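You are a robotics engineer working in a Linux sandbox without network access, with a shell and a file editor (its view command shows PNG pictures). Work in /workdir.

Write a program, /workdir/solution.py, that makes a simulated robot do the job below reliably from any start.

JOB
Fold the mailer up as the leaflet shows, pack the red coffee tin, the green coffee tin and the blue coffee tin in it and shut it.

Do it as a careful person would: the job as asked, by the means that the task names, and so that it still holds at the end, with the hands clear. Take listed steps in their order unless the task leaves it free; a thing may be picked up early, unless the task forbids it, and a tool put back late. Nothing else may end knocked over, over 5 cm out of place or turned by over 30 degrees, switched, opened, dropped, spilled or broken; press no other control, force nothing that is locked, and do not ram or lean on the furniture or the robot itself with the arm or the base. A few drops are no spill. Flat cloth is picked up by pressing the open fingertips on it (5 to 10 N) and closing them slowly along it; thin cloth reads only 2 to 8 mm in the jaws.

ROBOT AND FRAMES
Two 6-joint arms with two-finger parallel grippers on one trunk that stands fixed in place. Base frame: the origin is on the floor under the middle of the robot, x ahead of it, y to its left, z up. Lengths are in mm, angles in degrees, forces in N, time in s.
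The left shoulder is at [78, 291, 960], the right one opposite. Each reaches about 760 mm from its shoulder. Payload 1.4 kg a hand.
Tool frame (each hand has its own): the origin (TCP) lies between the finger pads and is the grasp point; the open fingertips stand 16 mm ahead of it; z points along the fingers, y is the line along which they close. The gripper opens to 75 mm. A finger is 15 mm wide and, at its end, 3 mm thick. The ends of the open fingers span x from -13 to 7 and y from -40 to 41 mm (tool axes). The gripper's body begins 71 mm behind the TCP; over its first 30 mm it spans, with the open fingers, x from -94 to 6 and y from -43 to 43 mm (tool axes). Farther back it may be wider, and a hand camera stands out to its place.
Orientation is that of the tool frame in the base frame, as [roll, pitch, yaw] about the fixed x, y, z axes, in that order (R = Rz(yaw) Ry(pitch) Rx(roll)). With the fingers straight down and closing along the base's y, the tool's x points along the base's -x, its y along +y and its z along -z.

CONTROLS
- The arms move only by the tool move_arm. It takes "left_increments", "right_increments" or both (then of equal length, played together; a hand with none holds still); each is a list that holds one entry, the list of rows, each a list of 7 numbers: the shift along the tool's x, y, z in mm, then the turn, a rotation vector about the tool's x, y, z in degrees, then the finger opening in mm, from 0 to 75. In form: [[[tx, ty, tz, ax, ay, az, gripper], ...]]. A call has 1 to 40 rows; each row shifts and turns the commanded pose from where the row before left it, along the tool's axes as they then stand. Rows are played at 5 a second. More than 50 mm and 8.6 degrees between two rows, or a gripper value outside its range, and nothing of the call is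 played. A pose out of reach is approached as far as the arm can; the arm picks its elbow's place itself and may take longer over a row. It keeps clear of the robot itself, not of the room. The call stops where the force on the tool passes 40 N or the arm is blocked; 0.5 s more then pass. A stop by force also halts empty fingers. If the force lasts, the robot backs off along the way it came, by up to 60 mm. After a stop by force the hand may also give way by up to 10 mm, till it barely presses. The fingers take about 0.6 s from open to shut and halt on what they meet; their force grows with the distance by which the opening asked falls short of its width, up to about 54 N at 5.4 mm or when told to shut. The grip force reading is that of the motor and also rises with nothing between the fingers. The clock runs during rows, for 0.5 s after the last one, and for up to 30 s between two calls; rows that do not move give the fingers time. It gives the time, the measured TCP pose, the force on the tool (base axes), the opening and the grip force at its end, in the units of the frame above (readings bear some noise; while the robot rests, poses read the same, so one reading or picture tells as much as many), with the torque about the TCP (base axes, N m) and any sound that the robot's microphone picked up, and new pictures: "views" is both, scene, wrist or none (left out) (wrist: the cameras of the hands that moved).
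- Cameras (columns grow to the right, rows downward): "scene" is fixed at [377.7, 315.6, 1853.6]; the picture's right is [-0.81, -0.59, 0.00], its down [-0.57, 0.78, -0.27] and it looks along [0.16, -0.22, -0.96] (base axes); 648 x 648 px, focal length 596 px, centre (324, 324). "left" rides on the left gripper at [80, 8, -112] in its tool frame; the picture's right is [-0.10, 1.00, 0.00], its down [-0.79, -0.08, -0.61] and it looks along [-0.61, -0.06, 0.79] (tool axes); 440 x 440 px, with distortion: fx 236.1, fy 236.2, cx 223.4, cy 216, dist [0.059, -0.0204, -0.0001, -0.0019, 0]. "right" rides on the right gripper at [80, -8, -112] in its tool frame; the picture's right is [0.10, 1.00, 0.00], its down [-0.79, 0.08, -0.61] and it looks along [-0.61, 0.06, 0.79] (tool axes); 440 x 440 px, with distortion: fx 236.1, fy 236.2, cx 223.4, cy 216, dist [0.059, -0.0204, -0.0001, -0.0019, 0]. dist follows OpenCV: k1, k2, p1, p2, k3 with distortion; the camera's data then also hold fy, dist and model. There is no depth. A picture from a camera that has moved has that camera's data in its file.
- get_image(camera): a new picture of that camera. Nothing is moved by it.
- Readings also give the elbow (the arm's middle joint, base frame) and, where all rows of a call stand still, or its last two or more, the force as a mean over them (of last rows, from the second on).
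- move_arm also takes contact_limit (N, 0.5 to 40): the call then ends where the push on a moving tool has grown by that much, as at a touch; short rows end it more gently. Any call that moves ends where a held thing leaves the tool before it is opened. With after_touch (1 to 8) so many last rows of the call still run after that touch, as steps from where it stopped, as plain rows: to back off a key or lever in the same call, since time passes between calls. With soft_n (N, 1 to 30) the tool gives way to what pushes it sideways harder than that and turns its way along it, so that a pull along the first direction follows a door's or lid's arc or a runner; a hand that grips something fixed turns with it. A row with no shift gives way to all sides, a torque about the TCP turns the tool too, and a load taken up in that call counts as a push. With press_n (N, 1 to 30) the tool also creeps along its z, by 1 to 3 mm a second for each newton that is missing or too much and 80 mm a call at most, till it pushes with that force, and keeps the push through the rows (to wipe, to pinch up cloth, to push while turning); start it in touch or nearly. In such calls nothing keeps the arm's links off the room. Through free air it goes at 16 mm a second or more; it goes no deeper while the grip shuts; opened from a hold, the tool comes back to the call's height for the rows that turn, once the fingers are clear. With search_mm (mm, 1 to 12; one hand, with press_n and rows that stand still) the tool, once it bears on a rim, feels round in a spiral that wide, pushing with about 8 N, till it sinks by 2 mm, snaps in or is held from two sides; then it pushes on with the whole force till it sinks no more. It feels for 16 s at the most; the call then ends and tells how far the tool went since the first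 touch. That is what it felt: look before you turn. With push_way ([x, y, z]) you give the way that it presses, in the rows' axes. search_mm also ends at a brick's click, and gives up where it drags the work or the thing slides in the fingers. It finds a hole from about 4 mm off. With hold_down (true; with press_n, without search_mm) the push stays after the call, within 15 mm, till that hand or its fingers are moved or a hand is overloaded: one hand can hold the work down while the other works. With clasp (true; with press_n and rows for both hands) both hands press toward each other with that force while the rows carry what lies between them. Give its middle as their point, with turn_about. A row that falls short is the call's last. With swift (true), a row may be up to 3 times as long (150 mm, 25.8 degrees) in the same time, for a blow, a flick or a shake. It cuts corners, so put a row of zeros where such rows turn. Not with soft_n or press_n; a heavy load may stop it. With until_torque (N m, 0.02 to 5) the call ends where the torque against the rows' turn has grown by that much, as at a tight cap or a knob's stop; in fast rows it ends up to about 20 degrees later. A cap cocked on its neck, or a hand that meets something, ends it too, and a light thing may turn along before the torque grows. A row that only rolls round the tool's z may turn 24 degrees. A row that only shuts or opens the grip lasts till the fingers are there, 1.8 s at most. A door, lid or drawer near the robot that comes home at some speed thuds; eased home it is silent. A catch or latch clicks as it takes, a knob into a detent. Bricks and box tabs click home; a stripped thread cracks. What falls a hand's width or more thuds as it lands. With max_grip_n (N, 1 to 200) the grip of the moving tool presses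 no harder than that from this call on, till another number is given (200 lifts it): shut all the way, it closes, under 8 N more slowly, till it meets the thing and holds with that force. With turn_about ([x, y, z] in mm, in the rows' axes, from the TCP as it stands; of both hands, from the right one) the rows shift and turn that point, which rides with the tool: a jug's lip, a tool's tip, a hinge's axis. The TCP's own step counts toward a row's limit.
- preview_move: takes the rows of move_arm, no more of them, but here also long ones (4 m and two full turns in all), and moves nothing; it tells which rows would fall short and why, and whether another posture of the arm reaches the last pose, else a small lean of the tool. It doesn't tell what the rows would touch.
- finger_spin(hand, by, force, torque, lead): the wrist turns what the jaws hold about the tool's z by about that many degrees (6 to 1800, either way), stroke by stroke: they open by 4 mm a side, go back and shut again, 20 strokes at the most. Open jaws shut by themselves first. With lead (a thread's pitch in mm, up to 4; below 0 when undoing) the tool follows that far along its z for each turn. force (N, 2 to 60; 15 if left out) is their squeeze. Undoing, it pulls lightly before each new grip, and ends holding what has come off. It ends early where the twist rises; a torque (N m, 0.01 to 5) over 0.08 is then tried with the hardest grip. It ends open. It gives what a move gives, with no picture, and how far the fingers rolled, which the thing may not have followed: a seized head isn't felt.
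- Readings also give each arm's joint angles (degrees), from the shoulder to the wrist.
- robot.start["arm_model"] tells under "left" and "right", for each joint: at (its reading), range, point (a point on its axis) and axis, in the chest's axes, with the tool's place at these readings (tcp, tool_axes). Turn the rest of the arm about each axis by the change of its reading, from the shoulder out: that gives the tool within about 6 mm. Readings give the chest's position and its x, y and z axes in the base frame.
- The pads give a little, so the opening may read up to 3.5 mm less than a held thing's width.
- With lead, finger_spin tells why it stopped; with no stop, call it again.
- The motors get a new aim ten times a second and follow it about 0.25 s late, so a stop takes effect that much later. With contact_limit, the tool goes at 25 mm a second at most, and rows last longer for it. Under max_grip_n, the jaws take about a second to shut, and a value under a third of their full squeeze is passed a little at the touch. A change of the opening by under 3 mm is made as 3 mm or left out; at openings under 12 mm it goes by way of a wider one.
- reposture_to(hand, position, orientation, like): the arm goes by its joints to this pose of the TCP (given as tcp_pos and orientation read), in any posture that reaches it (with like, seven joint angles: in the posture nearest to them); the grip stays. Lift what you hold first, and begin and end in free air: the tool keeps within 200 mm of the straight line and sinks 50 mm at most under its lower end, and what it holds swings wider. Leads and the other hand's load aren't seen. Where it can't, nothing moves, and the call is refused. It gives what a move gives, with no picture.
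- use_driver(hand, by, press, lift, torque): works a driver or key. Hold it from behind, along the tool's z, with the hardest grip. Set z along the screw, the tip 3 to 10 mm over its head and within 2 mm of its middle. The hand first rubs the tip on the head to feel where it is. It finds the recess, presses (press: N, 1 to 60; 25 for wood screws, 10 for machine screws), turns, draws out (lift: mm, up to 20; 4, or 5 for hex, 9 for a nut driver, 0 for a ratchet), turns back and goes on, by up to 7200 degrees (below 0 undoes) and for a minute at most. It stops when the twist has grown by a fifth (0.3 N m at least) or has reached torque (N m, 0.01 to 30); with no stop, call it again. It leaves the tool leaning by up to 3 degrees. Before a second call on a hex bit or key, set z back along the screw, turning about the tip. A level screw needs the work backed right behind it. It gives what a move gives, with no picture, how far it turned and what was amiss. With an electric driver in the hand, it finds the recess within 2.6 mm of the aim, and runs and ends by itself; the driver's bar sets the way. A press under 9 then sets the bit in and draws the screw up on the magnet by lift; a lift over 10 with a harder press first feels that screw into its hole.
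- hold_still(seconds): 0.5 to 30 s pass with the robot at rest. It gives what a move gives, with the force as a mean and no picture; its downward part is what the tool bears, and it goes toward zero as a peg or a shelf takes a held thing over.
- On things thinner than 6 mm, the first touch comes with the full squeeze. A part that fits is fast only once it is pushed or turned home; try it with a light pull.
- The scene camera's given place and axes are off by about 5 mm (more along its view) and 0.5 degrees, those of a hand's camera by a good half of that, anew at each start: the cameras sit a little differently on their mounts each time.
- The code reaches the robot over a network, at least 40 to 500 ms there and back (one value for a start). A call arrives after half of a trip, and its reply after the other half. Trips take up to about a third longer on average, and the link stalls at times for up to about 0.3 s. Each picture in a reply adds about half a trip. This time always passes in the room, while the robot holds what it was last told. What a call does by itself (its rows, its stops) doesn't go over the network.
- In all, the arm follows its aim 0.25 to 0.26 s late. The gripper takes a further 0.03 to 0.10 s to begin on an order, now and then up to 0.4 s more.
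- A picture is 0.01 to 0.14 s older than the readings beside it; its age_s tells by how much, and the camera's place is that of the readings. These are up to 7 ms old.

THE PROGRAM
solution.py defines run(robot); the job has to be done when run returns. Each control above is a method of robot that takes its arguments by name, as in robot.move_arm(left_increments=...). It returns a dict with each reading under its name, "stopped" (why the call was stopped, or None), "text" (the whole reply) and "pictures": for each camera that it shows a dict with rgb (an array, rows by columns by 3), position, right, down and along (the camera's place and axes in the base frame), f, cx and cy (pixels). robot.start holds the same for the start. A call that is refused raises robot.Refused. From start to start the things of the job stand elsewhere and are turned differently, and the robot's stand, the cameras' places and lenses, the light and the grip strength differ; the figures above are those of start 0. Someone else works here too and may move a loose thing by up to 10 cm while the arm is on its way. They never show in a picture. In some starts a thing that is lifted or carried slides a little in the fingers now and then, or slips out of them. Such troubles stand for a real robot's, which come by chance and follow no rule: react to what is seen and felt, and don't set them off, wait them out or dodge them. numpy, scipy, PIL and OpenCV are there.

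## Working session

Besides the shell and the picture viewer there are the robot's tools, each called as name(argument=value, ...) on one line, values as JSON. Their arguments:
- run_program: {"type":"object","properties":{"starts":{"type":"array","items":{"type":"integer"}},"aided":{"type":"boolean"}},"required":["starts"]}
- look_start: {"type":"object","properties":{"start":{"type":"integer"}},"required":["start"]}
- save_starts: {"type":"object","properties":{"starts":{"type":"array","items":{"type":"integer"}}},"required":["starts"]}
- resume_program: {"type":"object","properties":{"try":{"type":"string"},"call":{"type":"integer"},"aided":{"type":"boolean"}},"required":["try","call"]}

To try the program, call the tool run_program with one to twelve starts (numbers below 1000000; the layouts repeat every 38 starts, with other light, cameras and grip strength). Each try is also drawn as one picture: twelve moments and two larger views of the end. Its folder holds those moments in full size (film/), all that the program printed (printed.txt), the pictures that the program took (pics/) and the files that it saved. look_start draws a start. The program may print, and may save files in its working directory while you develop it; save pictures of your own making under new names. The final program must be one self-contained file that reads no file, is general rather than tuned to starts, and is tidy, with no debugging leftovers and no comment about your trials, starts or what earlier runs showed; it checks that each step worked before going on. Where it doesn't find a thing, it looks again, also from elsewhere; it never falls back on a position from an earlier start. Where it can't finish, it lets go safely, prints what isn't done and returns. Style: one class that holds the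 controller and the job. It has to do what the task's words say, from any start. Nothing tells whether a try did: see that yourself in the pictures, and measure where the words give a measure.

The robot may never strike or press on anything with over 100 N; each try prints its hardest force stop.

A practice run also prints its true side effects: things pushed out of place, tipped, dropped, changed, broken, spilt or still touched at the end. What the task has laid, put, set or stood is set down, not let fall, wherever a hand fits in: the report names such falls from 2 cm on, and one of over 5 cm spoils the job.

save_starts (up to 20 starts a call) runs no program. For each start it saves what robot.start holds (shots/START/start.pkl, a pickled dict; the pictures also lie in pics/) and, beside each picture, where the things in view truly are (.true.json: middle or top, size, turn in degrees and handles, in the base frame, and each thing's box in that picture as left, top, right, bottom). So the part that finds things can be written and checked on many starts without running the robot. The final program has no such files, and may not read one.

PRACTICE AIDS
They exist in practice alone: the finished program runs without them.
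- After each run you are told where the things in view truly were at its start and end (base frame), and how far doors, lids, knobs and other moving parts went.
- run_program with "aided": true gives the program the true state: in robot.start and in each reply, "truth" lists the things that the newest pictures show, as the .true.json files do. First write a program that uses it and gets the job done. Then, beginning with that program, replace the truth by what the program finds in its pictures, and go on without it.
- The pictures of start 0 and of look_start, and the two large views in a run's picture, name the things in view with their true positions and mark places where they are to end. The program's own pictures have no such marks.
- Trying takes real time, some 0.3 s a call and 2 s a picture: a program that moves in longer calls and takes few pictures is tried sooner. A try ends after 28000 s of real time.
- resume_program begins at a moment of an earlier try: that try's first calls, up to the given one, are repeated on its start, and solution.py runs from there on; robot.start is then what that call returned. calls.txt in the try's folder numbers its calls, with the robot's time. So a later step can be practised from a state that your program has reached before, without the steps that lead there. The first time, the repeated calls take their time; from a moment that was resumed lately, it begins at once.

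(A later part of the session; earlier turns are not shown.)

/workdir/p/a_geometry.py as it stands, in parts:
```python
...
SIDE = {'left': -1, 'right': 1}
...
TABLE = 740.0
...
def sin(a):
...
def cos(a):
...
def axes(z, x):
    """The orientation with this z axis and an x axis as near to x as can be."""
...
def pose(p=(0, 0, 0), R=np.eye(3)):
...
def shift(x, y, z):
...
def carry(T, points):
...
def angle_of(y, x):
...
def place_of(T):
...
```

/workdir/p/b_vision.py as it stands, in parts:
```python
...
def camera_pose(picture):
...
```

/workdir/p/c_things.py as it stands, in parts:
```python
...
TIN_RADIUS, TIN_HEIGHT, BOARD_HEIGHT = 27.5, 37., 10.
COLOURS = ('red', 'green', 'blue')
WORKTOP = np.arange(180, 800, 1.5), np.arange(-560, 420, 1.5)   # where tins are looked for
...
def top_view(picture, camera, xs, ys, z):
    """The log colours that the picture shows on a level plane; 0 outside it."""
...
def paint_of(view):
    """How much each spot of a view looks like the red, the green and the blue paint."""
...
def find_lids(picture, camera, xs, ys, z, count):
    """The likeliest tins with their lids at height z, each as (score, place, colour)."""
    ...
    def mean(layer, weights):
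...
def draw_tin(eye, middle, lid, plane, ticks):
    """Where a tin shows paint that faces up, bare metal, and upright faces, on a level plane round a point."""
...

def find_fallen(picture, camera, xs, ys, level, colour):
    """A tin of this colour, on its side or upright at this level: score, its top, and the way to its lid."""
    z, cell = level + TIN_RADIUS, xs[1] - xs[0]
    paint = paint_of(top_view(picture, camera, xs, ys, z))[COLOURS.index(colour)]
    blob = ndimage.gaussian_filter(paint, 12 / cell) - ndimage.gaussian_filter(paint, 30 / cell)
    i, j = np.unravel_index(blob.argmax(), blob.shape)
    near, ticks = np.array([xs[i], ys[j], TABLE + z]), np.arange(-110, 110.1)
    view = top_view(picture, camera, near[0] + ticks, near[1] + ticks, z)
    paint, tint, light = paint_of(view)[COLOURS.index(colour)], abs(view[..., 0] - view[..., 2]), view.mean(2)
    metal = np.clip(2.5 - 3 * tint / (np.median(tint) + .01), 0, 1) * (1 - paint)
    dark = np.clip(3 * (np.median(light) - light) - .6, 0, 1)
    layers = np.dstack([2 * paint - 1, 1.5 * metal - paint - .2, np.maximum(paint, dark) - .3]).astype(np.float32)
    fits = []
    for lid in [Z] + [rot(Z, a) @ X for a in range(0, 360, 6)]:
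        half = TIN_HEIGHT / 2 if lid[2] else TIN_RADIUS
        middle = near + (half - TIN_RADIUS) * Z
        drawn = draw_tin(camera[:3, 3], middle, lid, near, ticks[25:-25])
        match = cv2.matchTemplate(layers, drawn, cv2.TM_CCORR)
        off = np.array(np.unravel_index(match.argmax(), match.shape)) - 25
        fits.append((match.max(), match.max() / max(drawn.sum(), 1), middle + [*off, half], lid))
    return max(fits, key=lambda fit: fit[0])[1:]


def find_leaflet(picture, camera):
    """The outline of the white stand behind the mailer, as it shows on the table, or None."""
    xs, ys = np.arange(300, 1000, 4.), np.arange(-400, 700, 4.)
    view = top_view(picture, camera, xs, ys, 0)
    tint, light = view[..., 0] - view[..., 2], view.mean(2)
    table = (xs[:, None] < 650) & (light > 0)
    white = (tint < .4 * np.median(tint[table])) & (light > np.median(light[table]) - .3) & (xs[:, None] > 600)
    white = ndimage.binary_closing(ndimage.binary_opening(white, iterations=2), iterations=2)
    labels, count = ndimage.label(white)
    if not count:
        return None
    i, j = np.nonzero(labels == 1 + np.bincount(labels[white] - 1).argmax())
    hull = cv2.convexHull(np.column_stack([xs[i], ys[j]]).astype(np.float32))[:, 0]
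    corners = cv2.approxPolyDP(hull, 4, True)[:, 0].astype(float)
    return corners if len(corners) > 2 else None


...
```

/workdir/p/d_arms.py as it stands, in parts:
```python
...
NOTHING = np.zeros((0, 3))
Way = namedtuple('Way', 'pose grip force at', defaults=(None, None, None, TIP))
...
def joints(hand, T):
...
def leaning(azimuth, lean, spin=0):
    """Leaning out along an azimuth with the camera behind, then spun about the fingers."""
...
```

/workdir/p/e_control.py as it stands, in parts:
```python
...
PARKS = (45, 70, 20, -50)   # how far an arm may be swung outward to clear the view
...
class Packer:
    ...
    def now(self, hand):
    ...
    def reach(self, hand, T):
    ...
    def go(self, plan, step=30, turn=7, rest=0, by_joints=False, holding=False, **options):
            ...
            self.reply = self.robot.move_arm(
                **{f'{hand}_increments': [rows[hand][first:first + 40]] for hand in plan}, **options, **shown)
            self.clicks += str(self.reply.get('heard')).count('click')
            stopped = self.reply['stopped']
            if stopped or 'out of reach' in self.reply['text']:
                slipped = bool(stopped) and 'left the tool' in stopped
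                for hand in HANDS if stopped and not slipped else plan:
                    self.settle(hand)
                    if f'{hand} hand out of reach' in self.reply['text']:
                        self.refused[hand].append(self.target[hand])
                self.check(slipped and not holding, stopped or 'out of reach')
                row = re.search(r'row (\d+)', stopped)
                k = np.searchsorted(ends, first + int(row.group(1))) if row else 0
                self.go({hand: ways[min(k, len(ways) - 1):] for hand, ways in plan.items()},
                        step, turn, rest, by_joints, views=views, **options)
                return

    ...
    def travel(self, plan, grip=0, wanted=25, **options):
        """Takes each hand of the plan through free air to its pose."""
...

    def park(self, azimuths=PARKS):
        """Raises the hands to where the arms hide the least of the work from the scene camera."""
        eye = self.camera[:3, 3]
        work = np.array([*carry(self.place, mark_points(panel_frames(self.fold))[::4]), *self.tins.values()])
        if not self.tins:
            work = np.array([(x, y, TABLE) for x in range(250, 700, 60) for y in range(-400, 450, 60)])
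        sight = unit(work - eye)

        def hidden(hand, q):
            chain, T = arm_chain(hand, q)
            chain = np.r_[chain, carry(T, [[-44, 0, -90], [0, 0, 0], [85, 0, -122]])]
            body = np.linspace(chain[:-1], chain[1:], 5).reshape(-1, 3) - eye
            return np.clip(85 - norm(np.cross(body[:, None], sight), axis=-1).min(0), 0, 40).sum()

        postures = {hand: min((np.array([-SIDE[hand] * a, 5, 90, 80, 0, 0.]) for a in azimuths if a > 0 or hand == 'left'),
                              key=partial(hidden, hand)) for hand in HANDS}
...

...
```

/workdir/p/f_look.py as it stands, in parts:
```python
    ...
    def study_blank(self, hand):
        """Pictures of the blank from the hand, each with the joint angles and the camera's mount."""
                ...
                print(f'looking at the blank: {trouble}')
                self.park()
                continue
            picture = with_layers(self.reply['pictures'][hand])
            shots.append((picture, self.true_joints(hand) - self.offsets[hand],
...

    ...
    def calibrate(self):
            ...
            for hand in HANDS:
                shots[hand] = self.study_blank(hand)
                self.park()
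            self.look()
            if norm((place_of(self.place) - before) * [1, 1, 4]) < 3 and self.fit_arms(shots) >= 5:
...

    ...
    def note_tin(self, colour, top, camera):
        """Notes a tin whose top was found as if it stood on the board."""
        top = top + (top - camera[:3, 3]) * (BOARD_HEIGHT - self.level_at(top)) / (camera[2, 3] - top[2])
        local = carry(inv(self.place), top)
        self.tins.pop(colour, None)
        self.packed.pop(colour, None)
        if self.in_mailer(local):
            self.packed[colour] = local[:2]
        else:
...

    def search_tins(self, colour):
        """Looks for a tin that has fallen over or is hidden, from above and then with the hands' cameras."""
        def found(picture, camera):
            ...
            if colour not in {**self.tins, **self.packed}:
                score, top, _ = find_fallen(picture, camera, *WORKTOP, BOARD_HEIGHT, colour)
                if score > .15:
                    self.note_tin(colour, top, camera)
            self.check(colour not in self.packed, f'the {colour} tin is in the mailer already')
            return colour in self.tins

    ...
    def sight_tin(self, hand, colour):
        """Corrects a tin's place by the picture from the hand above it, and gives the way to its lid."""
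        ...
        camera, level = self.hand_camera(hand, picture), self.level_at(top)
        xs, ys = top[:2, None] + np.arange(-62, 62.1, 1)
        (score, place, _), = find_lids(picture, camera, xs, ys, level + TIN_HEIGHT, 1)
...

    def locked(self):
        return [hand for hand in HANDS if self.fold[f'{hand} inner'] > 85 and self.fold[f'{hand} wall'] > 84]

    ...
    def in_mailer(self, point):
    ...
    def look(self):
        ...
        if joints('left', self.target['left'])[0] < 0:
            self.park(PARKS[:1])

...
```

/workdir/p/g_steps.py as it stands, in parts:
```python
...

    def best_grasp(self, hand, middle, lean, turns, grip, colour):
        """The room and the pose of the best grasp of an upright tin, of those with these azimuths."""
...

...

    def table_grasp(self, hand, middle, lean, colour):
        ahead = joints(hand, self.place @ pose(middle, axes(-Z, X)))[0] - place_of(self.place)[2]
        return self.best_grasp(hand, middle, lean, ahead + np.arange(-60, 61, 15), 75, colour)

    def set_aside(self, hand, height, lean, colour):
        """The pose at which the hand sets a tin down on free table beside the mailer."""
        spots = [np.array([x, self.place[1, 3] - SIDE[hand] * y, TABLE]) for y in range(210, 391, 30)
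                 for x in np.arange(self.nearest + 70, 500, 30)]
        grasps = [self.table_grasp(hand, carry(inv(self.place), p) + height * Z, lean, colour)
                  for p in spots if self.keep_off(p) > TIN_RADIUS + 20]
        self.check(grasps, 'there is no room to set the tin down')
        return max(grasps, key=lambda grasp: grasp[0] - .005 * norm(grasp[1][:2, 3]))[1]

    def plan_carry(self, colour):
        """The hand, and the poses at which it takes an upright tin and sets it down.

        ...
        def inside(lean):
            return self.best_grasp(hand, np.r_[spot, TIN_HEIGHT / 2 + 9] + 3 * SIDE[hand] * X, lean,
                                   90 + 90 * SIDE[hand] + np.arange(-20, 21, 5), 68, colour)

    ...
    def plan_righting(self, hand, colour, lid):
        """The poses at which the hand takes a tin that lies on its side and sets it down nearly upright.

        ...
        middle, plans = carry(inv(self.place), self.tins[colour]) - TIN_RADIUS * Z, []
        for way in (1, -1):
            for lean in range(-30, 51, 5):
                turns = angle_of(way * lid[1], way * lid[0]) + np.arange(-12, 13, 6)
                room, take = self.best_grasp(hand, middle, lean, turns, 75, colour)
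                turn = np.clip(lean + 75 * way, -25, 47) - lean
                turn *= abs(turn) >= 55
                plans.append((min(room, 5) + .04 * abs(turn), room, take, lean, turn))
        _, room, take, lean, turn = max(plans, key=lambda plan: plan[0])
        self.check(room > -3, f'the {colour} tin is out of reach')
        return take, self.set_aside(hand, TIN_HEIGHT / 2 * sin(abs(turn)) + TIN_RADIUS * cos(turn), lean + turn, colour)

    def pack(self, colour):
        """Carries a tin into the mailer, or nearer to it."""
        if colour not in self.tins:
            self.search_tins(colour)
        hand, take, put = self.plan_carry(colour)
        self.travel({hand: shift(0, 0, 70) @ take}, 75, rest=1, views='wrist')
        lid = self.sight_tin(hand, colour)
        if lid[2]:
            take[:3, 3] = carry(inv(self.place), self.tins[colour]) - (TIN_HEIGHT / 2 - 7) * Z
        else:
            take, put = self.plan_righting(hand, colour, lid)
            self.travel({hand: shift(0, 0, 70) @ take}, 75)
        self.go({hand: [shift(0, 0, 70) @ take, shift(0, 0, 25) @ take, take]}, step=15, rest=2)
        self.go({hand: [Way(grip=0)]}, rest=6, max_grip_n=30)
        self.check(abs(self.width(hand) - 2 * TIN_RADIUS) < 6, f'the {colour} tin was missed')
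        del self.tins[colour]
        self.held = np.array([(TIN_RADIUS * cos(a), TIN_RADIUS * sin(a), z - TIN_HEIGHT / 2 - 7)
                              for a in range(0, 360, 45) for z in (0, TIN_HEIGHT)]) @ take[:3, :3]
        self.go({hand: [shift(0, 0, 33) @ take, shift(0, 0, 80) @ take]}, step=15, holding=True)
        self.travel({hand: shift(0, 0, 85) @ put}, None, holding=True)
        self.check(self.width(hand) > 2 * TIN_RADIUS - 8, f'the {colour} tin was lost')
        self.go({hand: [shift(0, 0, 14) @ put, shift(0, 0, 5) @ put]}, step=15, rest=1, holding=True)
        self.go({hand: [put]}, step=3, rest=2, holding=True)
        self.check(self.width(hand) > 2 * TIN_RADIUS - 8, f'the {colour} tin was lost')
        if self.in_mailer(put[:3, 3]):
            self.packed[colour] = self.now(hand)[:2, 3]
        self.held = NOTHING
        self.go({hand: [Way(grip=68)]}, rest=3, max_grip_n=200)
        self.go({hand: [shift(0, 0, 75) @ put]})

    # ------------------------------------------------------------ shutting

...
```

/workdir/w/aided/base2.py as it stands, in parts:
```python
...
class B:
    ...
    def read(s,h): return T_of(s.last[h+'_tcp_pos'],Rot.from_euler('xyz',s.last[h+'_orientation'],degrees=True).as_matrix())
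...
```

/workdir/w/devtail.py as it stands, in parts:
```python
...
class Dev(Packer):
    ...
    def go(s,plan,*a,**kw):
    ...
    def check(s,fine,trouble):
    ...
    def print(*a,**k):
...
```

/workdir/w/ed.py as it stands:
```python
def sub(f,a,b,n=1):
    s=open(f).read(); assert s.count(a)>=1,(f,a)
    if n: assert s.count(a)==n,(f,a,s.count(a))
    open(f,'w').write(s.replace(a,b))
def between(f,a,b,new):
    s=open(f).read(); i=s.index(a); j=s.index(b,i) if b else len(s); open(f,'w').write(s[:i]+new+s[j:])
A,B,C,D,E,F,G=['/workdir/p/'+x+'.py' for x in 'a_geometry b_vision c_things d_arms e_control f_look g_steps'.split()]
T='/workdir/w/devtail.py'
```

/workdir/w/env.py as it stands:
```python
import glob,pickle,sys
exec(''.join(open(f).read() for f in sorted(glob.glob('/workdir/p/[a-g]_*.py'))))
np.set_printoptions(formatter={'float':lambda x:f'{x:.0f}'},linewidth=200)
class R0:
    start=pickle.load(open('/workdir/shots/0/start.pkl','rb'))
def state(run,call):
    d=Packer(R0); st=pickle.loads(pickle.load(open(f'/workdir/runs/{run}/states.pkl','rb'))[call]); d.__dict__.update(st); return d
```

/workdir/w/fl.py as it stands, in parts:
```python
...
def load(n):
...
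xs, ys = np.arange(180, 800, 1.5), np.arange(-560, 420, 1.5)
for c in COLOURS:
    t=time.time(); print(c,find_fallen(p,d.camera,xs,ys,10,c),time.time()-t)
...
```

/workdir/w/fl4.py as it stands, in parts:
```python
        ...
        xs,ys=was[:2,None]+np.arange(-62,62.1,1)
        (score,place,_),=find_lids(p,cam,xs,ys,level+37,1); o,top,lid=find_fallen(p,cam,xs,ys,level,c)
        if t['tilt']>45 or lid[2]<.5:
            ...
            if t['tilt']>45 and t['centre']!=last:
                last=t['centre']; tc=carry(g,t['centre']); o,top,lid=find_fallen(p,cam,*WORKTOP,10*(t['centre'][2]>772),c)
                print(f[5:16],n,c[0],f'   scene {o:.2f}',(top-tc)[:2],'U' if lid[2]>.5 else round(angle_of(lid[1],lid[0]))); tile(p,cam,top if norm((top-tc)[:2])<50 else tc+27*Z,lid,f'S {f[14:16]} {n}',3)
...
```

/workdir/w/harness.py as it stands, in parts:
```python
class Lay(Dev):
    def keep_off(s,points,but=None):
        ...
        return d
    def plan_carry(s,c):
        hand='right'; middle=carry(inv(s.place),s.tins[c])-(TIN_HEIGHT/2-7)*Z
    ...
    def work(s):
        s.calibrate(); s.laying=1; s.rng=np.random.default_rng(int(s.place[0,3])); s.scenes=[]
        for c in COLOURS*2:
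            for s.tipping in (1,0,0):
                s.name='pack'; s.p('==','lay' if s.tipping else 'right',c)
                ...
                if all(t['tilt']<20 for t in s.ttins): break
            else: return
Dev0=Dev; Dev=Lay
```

View /workdir/w/m.png

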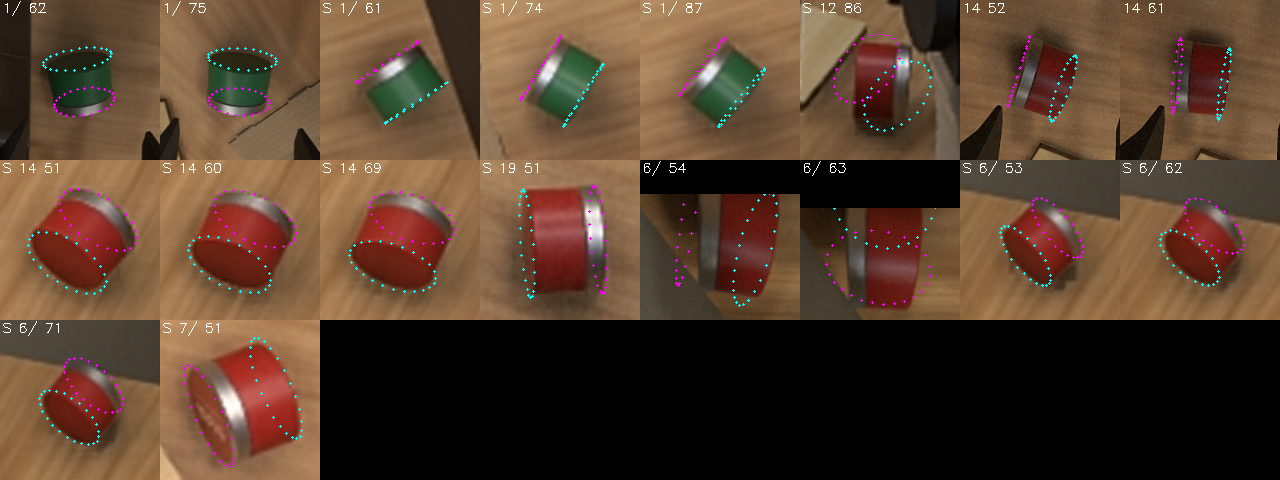

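```bash
cd /workdir; python3 - <<'EOF'
exec(open('w/ed.py').read())
between(C,'def find_fallen(','def find_leaflet(','''def fit_tin(picture, camera, place, level, colour):
    """The tin near this place, on its side or upright: score, its top, and the way to its lid."""
    near, ticks = np.r_[place, TABLE + level + TIN_RADIUS], np.arange(-115, 115.1)
    view = top_view(picture, camera, near[0] + ticks, near[1] + ticks, level + TIN_RADIUS)
    paint, tint, light = paint_of(view)[COLOURS.index(colour)], abs(view[..., 0] - view[..., 2]), view.mean(2)
    metal = np.clip(2.5 - 3 * tint / (np.median(tint) + .01), 0, 1) * (1 - paint)
    dark = np.clip(3 * (np.median(light) - light) - .6, 0, 1)
    layers = np.dstack([2 * paint - 1, 1.5 * metal - paint - .2, np.maximum(paint, dark) - .3])
    layers = (layers * (light > 0)[..., None]).astype(np.float32)
    fits = []
    for lid in [Z] + [np.array([cos(a), sin(a), 0]) for a in range(0, 360, 6)]:
        half = TIN_HEIGHT / 2 if lid[2] else TIN_RADIUS
        middle = near + (half - TIN_RADIUS) * Z
        drawn = draw_tin(camera[:3, 3], middle, lid, near, ticks[30:-30])
        match = cv2.matchTemplate(layers, drawn, cv2.TM_CCORR)
        off = np.array(np.unravel_index(match.argmax(), match.shape)) - 30
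        fits.append((match.max(), match.max() / max(drawn.sum(), 1), middle + [*off, half], lid))
    return max(fits, key=lambda fit: fit[0])[1:]


def find_fallen(picture, camera, colour):
    """The best fit of a tin to the patches of its colour, as if it rested on the board."""
    xs, ys = WORKTOP
    paint = paint_of(top_view(picture, camera, xs, ys, BOARD_HEIGHT + TIN_RADIUS))[COLOURS.index(colour)]
    blob = ndimage.gaussian_filter(paint, 8) - ndimage.gaussian_filter(paint, 20)
    i, j = np.nonzero(blob == ndimage.maximum_filter(blob, 35))
    return max((fit_tin(picture, camera, [xs[i[k]], ys[j[k]]], BOARD_HEIGHT, colour)
                for k in np.argsort(-blob[i, j])[:5]), key=lambda fit: fit[0])


''')
sub(F,'''        self.tins.pop(colour, None)
        self.packed.pop(colour, None)
        if self.in_mailer(local):
''','''        self.tins.pop(colour, None)
        placed = self.packed.pop(colour, None) is not None or self.attempts[f'pack the {colour} tin'] > 4
        if placed and self.in_mailer(local):
''')
sub(F,'''        """Notes a tin whose top was found as if it stood on the board."""
''','''        """Notes a tin whose top was found as if it stood on the board.

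        One that has fallen into the mailer counts as loose, so long as there is hope of setting it right.
        """
''')
sub(F,'''find_fallen(picture, camera, *WORKTOP, BOARD_HEIGHT, colour)
                if score > .15:''','''find_fallen(picture, camera, colour)
                if score > .35:''')
between(F,'''        xs, ys = top[:2, None]''','''    def locked(self)''','''        score, seen, lid = fit_tin(picture, camera, top[:2], level, colour)
        if lid[2] or score < .45:
            xs, ys = top[:2, None] + np.arange(-62, 62.1)
            (score, place, _), = find_lids(picture, camera, xs, ys, level + TIN_HEIGHT, 1)
            seen, lid = np.r_[place, TABLE + level + TIN_HEIGHT], Z
            self.check(score > .7 and norm(place - top[:2]) < 30, f'the {colour} tin is not where it was')
        self.tins[colour] = seen
        return lid @ self.place[:3, :3]

''')
sub(E,'def park(self, azimuths=PARKS):','def park(self, azimuths=PARKS[:1]):')
sub(F,'self.park(PARKS[:1])','self.park()')
sub(F,'''                shots[hand] = self.study_blank(hand)
                self.park()
''','''                self.park()
                shots[hand] = self.study_blank(hand)
''')
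sub(E,'''if f'{hand} hand out of reach' in self.reply['text']:''','''if re.search(f'{hand} hand out of reach(?!.*other arm)', self.reply['text']):''')
between(G,'''    def table_grasp(''','''    def plan_carry''','''    def table_grasp(self, hand, middle, lean, colour):
        ahead = joints(hand, self.place @ pose(middle, axes(-Z, X)))[0] - place_of(self.place)[2]
        return self.best_grasp(hand, middle, lean, ahead + np.arange(-60, 61, 15), colour)

    def set_aside(self, hand, height, lean, colour):
        """The pose at which the hand sets a tin down on free table beside the mailer."""
        spots = [np.array([x, self.place[1, 3] - SIDE[hand] * y, TABLE]) for y in range(210, 451, 40)
                 for x in np.arange(max(self.nearest, 310), 520, 35)]
        grasps = [self.table_grasp(hand, carry(inv(self.place), p) + height * Z, lean, colour)
                  for p in spots if self.keep_off(p, colour) > TIN_RADIUS + 15]
        self.check(grasps, 'there is no room to set the tin down')
        best = self.place[:3, 3] * [0, 1, 1] + [380, -SIDE[hand] * 280, 0]
        return max(grasps, key=lambda grasp: grasp[0] - .02 * norm(carry(self.place, grasp[1][:3, 3]) - best))[1]

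''')
between(G,'''    def best_grasp(''','''    def table_grasp''','''    def opening_at(self, point):
        return 68 if self.in_mailer(point) else 75

    def best_grasp(self, hand, middle, lean, turns, colour):
        """The room and the pose of the best grasp of a tin, of those with these azimuths."""
        def rated(turn):
            T = pose(middle, leaning(turn, lean))
            room = min(self.room(hand, shift(0, 0, z) @ T, self.opening_at(middle), 12, but=colour) for z in (0, 85))
            return min(room, 12) - .02 * abs(turn - np.mean(turns)), T

        return max(map(rated, turns), key=lambda grasp: grasp[0])

''')
sub(G,'np.arange(-20, 21, 5), 68, colour)','np.arange(-20, 21, 5), colour)')
between(G,'''        for way in (1, -1):
            for lean in range(-30''','''    # ------------------------------------------------------------ shutting''','''        for lean in range(-30, 51, 5):
            room, take = self.table_grasp(hand, middle, lean, colour)
            plans.append((min(room, 5) - 2, room, take, lean, 0))
            for side in range(0, 360, 90):
                turns = angle_of(lid[1], lid[0]) + side + np.arange(-12, 13, 6)
                room, take = self.best_grasp(hand, middle, lean, turns, colour)
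                turn = np.clip(lean + 75 * cos(side), -25, 47) - lean
                turn *= abs(turn) > 54
                plans.append((min(room, 5) + .05 * abs(turn) - .005 * abs(lean), room, take, lean, turn))
        _, room, take, lean, turn = max(plans, key=lambda plan: plan[0])
        self.check(room > -3, f'the {colour} tin is out of reach')
        return take, self.set_aside(hand, TIN_HEIGHT / 2 * sin(abs(turn)) + TIN_RADIUS * cos(turn), lean + turn, colour)

    def pack(self, colour):
        """Carries a tin into the mailer, or to where it is easier to take."""
        if colour not in self.tins:
            self.search_tins(colour)
        hand, take, put = self.plan_carry(colour)
        self.travel({hand: shift(0, 0, 40) @ take @ shift(0, 0, -40)}, 75, rest=1, views='wrist')
        lid, grip = self.sight_tin(hand, colour), self.opening_at(take[:3, 3])
        if lid[2] > .5:
            take[:3, 3] = carry(inv(self.place), self.tins[colour]) - (TIN_HEIGHT / 2 - 7) * Z
        else:
            take, put = self.plan_righting(hand, colour, lid)
            self.travel({hand: shift(0, 0, 70) @ take}, 75)
        self.go({hand: [Way(shift(0, 0, 70) @ take, grip), shift(0, 0, 25) @ take, take]}, step=15, rest=2)
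        self.go({hand: [Way(grip=0)]}, rest=6, max_grip_n=30)
        width = self.width(hand)
        self.check((49 if lid[2] > .5 else 31) < width < 61, f'the {colour} tin was missed')
        del self.tins[colour]
        self.held = np.array([(TIN_RADIUS * cos(a), TIN_RADIUS * sin(a), z - TIN_HEIGHT / 2 - 7)
                              for a in range(0, 360, 45) for z in (0, TIN_HEIGHT)]) @ take[:3, :3]
        self.go({hand: [shift(0, 0, 33) @ take, shift(0, 0, 80) @ take]}, step=15, holding=True)
        self.travel({hand: shift(0, 0, 85) @ put}, None, holding=True)
        self.check(self.width(hand) > width - 6, f'the {colour} tin was lost')
        self.go({hand: [shift(0, 0, 14) @ put, shift(0, 0, 5) @ put]}, step=15, rest=1, holding=True)
        self.go({hand: [put]}, step=3, rest=2, holding=True)
        self.check(self.width(hand) > width - 6, f'the {colour} tin was lost')
        if self.in_mailer(put[:3, 3]):
            self.packed[colour] = self.now(hand)[:2, 3]
        self.held = NOTHING
        self.go({hand: [Way(grip=self.opening_at(put[:3, 3]))]}, rest=3, max_grip_n=200)
        self.go({hand: [shift(0, 0, 75) @ put]})

''')
sub(F,'''            self.check(colour not in self.packed, f'the {colour} tin is in the mailer already')
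''','''            self.check(colour not in self.packed, f'the {colour} tin is left as it fell into the mailer')
''')
sub('w/fl4.py','find_fallen(p,cam,xs,ys,level,c)','fit_tin(p,cam,was[:2],level,c)')
sub('w/fl4.py',"find_fallen(p,cam,*WORKTOP,10*(t['centre'][2]>772),c)",'find_fallen(p,cam,c)')
sub('w/harness.py',"for c in COLOURS*2:","for c in COLOURS:")
sub('w/harness.py',"for s.tipping in (1,0,0):","for s.tipping in (1,0,0,0):")
sub('w/harness.py',"            else: return\n","")
EOF
python3 w/fl4.py 061 | grep -v "scene 0.[67]"
cat > w/fl2.py <<'EOF'
exec(open('/workdir/w/env.py').read())
import json,time,os
for s in range(0,38,2):
    st=pickle.load(open(f'shots/{s}/start.pkl','rb')); p=st['pictures']['scene']; cam=camera_pose(p)
    t=json.load(open(sorted(glob.glob(f'shots/{s}/pics/*scene*.true.json'))[0])); t=t if isinstance(t,list) else t.get('things',t)
    tins=[x for x in t if 'tin' in x['name']]
    q=dict(p); q['rgb']=p['rgb'].copy()
    for x in tins:
        if 'box' in x: l,u,r,b=x['box']; q['rgb'][max(u-3,0):b+4,max(l-3,0):r+4]=(190,150,100)
    o=[]
    for c in COLOURS:
        sc,top,lid=find_fallen(p,cam,c); e=min([norm(top[:2]-x['centre'][:2]) for x in tins]+[999])
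        o.append(f"{sc:.2f}{'LUD'[int(lid[2])]}{'' if e<25 else '!'}/{find_fallen(q,cam,c)[0]:.2f}")
    print(s,len(tins),*o,end=' | ' if s%6<4 else '\n')
EOF
time python3 w/fl2.py
```

```text
061_start1/ 62 g tilt 89 lids 1.00 fallen 0.75 [-5 -5] 18
061_start1/ 75 g tilt 89 lids 0.93 fallen 0.77 [-4 -3] 48
061_start14 52 r tilt 89 lids 0.92 fallen 0.71 [-3 -4] -102
061_start14 61 r tilt 89 lids 0.90 fallen 0.73 [-4 -4] -84
061_start6/ 54 r tilt 89 lids 0.77 fallen 0.45 [-20 -13] -120
061_start6/ 63 r tilt 89 lids 0.76 fallen 0.36 [-37 -14] -114
1.12/0.43 1.10/0.43 1.26/0.69 1.01/0.40 1.07/0.42 1.26/0.58 1.16/0.55
0 3 0.62U/-0.13 0.67U/-0.07 0.56L/-0.28 | 2 3 0.55L/-0.20 0.57U/-0.26 0.55L/-0.52 | 4 3 0.65U/0.12 0.59U/0.03 0.50L/-0.13
6 3 0.57U/-0.11 0.38L/0.14 0.54L/-0.51 | 8 3 0.63U/-0.10 0.66U/-0.01 0.63L/-0.39 | 10 3 0.62U/0.02 0.40L/-0.04 0.34L/-0.14
12 3 0.76U!/0.76 0.19L!/0.23 0.41L/0.23 | 14 3 0.59U/0.04 0.62U/0.06 0.56L/-0.00 | 16 3 0.67U/-0.23 0.61U/-0.28 0.50L/-0.56
18 3 0.53U/0.01 0.41L/0.02 0.42U/0.00 | 20 3 0.18L/-0.04 0.62U/-0.02 0.50U/-0.09 | 22 3 0.66L!/0.72 0.45U/-0.01 0.47L/-0.46
24 3 0.60U/0.00 0.62U/-0.13 0.52L/-0.37 | 26 3 0.56U/0.03 0.59U/0.04 0.43L/-0.02 | 28 3 0.55U/0.19 0.63U/0.15 0.57L/0.00
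30 3 0.33L/0.17 0.44L/0.17 0.47L/-0.39 | 32 3 0.59U/-0.02 0.64U/0.08 0.50L/0.01 | 34 3 0.56L/0.09 -0.08L!/-0.08 0.53L/0.01
36 3 0.74U!/0.74 0.06L!/0.06 -0.14L!/-0.14 | 
real	3m33.878s
user	3m29.623s
sys	0m1.430s
```

```bash
cd /workdir && wc -l p/*.py && ls w && cat w/build.py
```

```text
   196 p/a_geometry.py
   236 p/b_vision.py
   147 p/c_things.py
   137 p/d_arms.py
   273 p/e_control.py
   326 p/f_look.py
   662 p/g_steps.py
  1977 total
aided
base0.py
base1.py
base2.py
bench.py
berr.py
body.pkl
build.py
cal.pkl
calx.pkl
crop.py
dev.py
devtail.py
e11.py
e12.py
e13.py
e14.py
e15.py
e16.py
ear.py
ed.py
env.py
feas.py
feas2.py
fl.py
fl2.py
fl3.py
fl4.py
flat.py
gap.py
gap2.py
geo.py
harness.py
job.py
job_a.py
kin.py
lay.pkl
lay.py
leaf.pkl
leaf.png
leaf.py
lg.py
lg.sh
lk.py
m.png
mk.sh
mkprobe.py
mock.py
mock2.py
model.py
mont.py
o1.txt
o2.txt
ov.py
ov0.png
ov1.png
ov2.png
ov3.png
ovx.png
p_bak10
p_bak7
p_bak8
p_bak9
pr.py
pr2.py
pr3.py
pr4.py
pr5.py
pr6.py
r0.png
rect.py
res.py
rolls.py
rolls2.py
s0.png
solution_059.py
sq.py
steps1.py
steps2.py
steps3.py
steps4.py
sum.py
t1.py
t10.py
t2.py
t3.py
t4.py
t5.py
t6.py
t7.py
t8.py
t9.py
v1.py
v2.py
v3.py
"""build.py [final] [until=..] [watch=a,b] [shots=1] [resume=try@call]"""
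import sys,glob,pickle
o=dict(a.split('=') for a in sys.argv[1:] if '=' in a)
src=''.join(open(f).read() for f in sorted(glob.glob('/workdir/p/[a-g]_*.py')))
if 'final' not in sys.argv:
    res=None
    if 'resume' in o:
        t,c=o['resume'].split('@'); res=pickle.load(open(glob.glob(f'/workdir/runs/{t}*/states.pkl')[0],'rb'))[int(c)]
    src+=f"\nRESUME={res!r}\nUNTIL={o.get('until')!r}\nWATCH={o.get('watch','').split(',')!r}\nRETRIES={int(o.get('retries',99))}\nSHOTS={int(o.get('shots',1))}\n"+open('/workdir/w/devtail.py').read()
compile(src,'solution.py','exec'); open('/workdir/solution.py','w').write(src)
```

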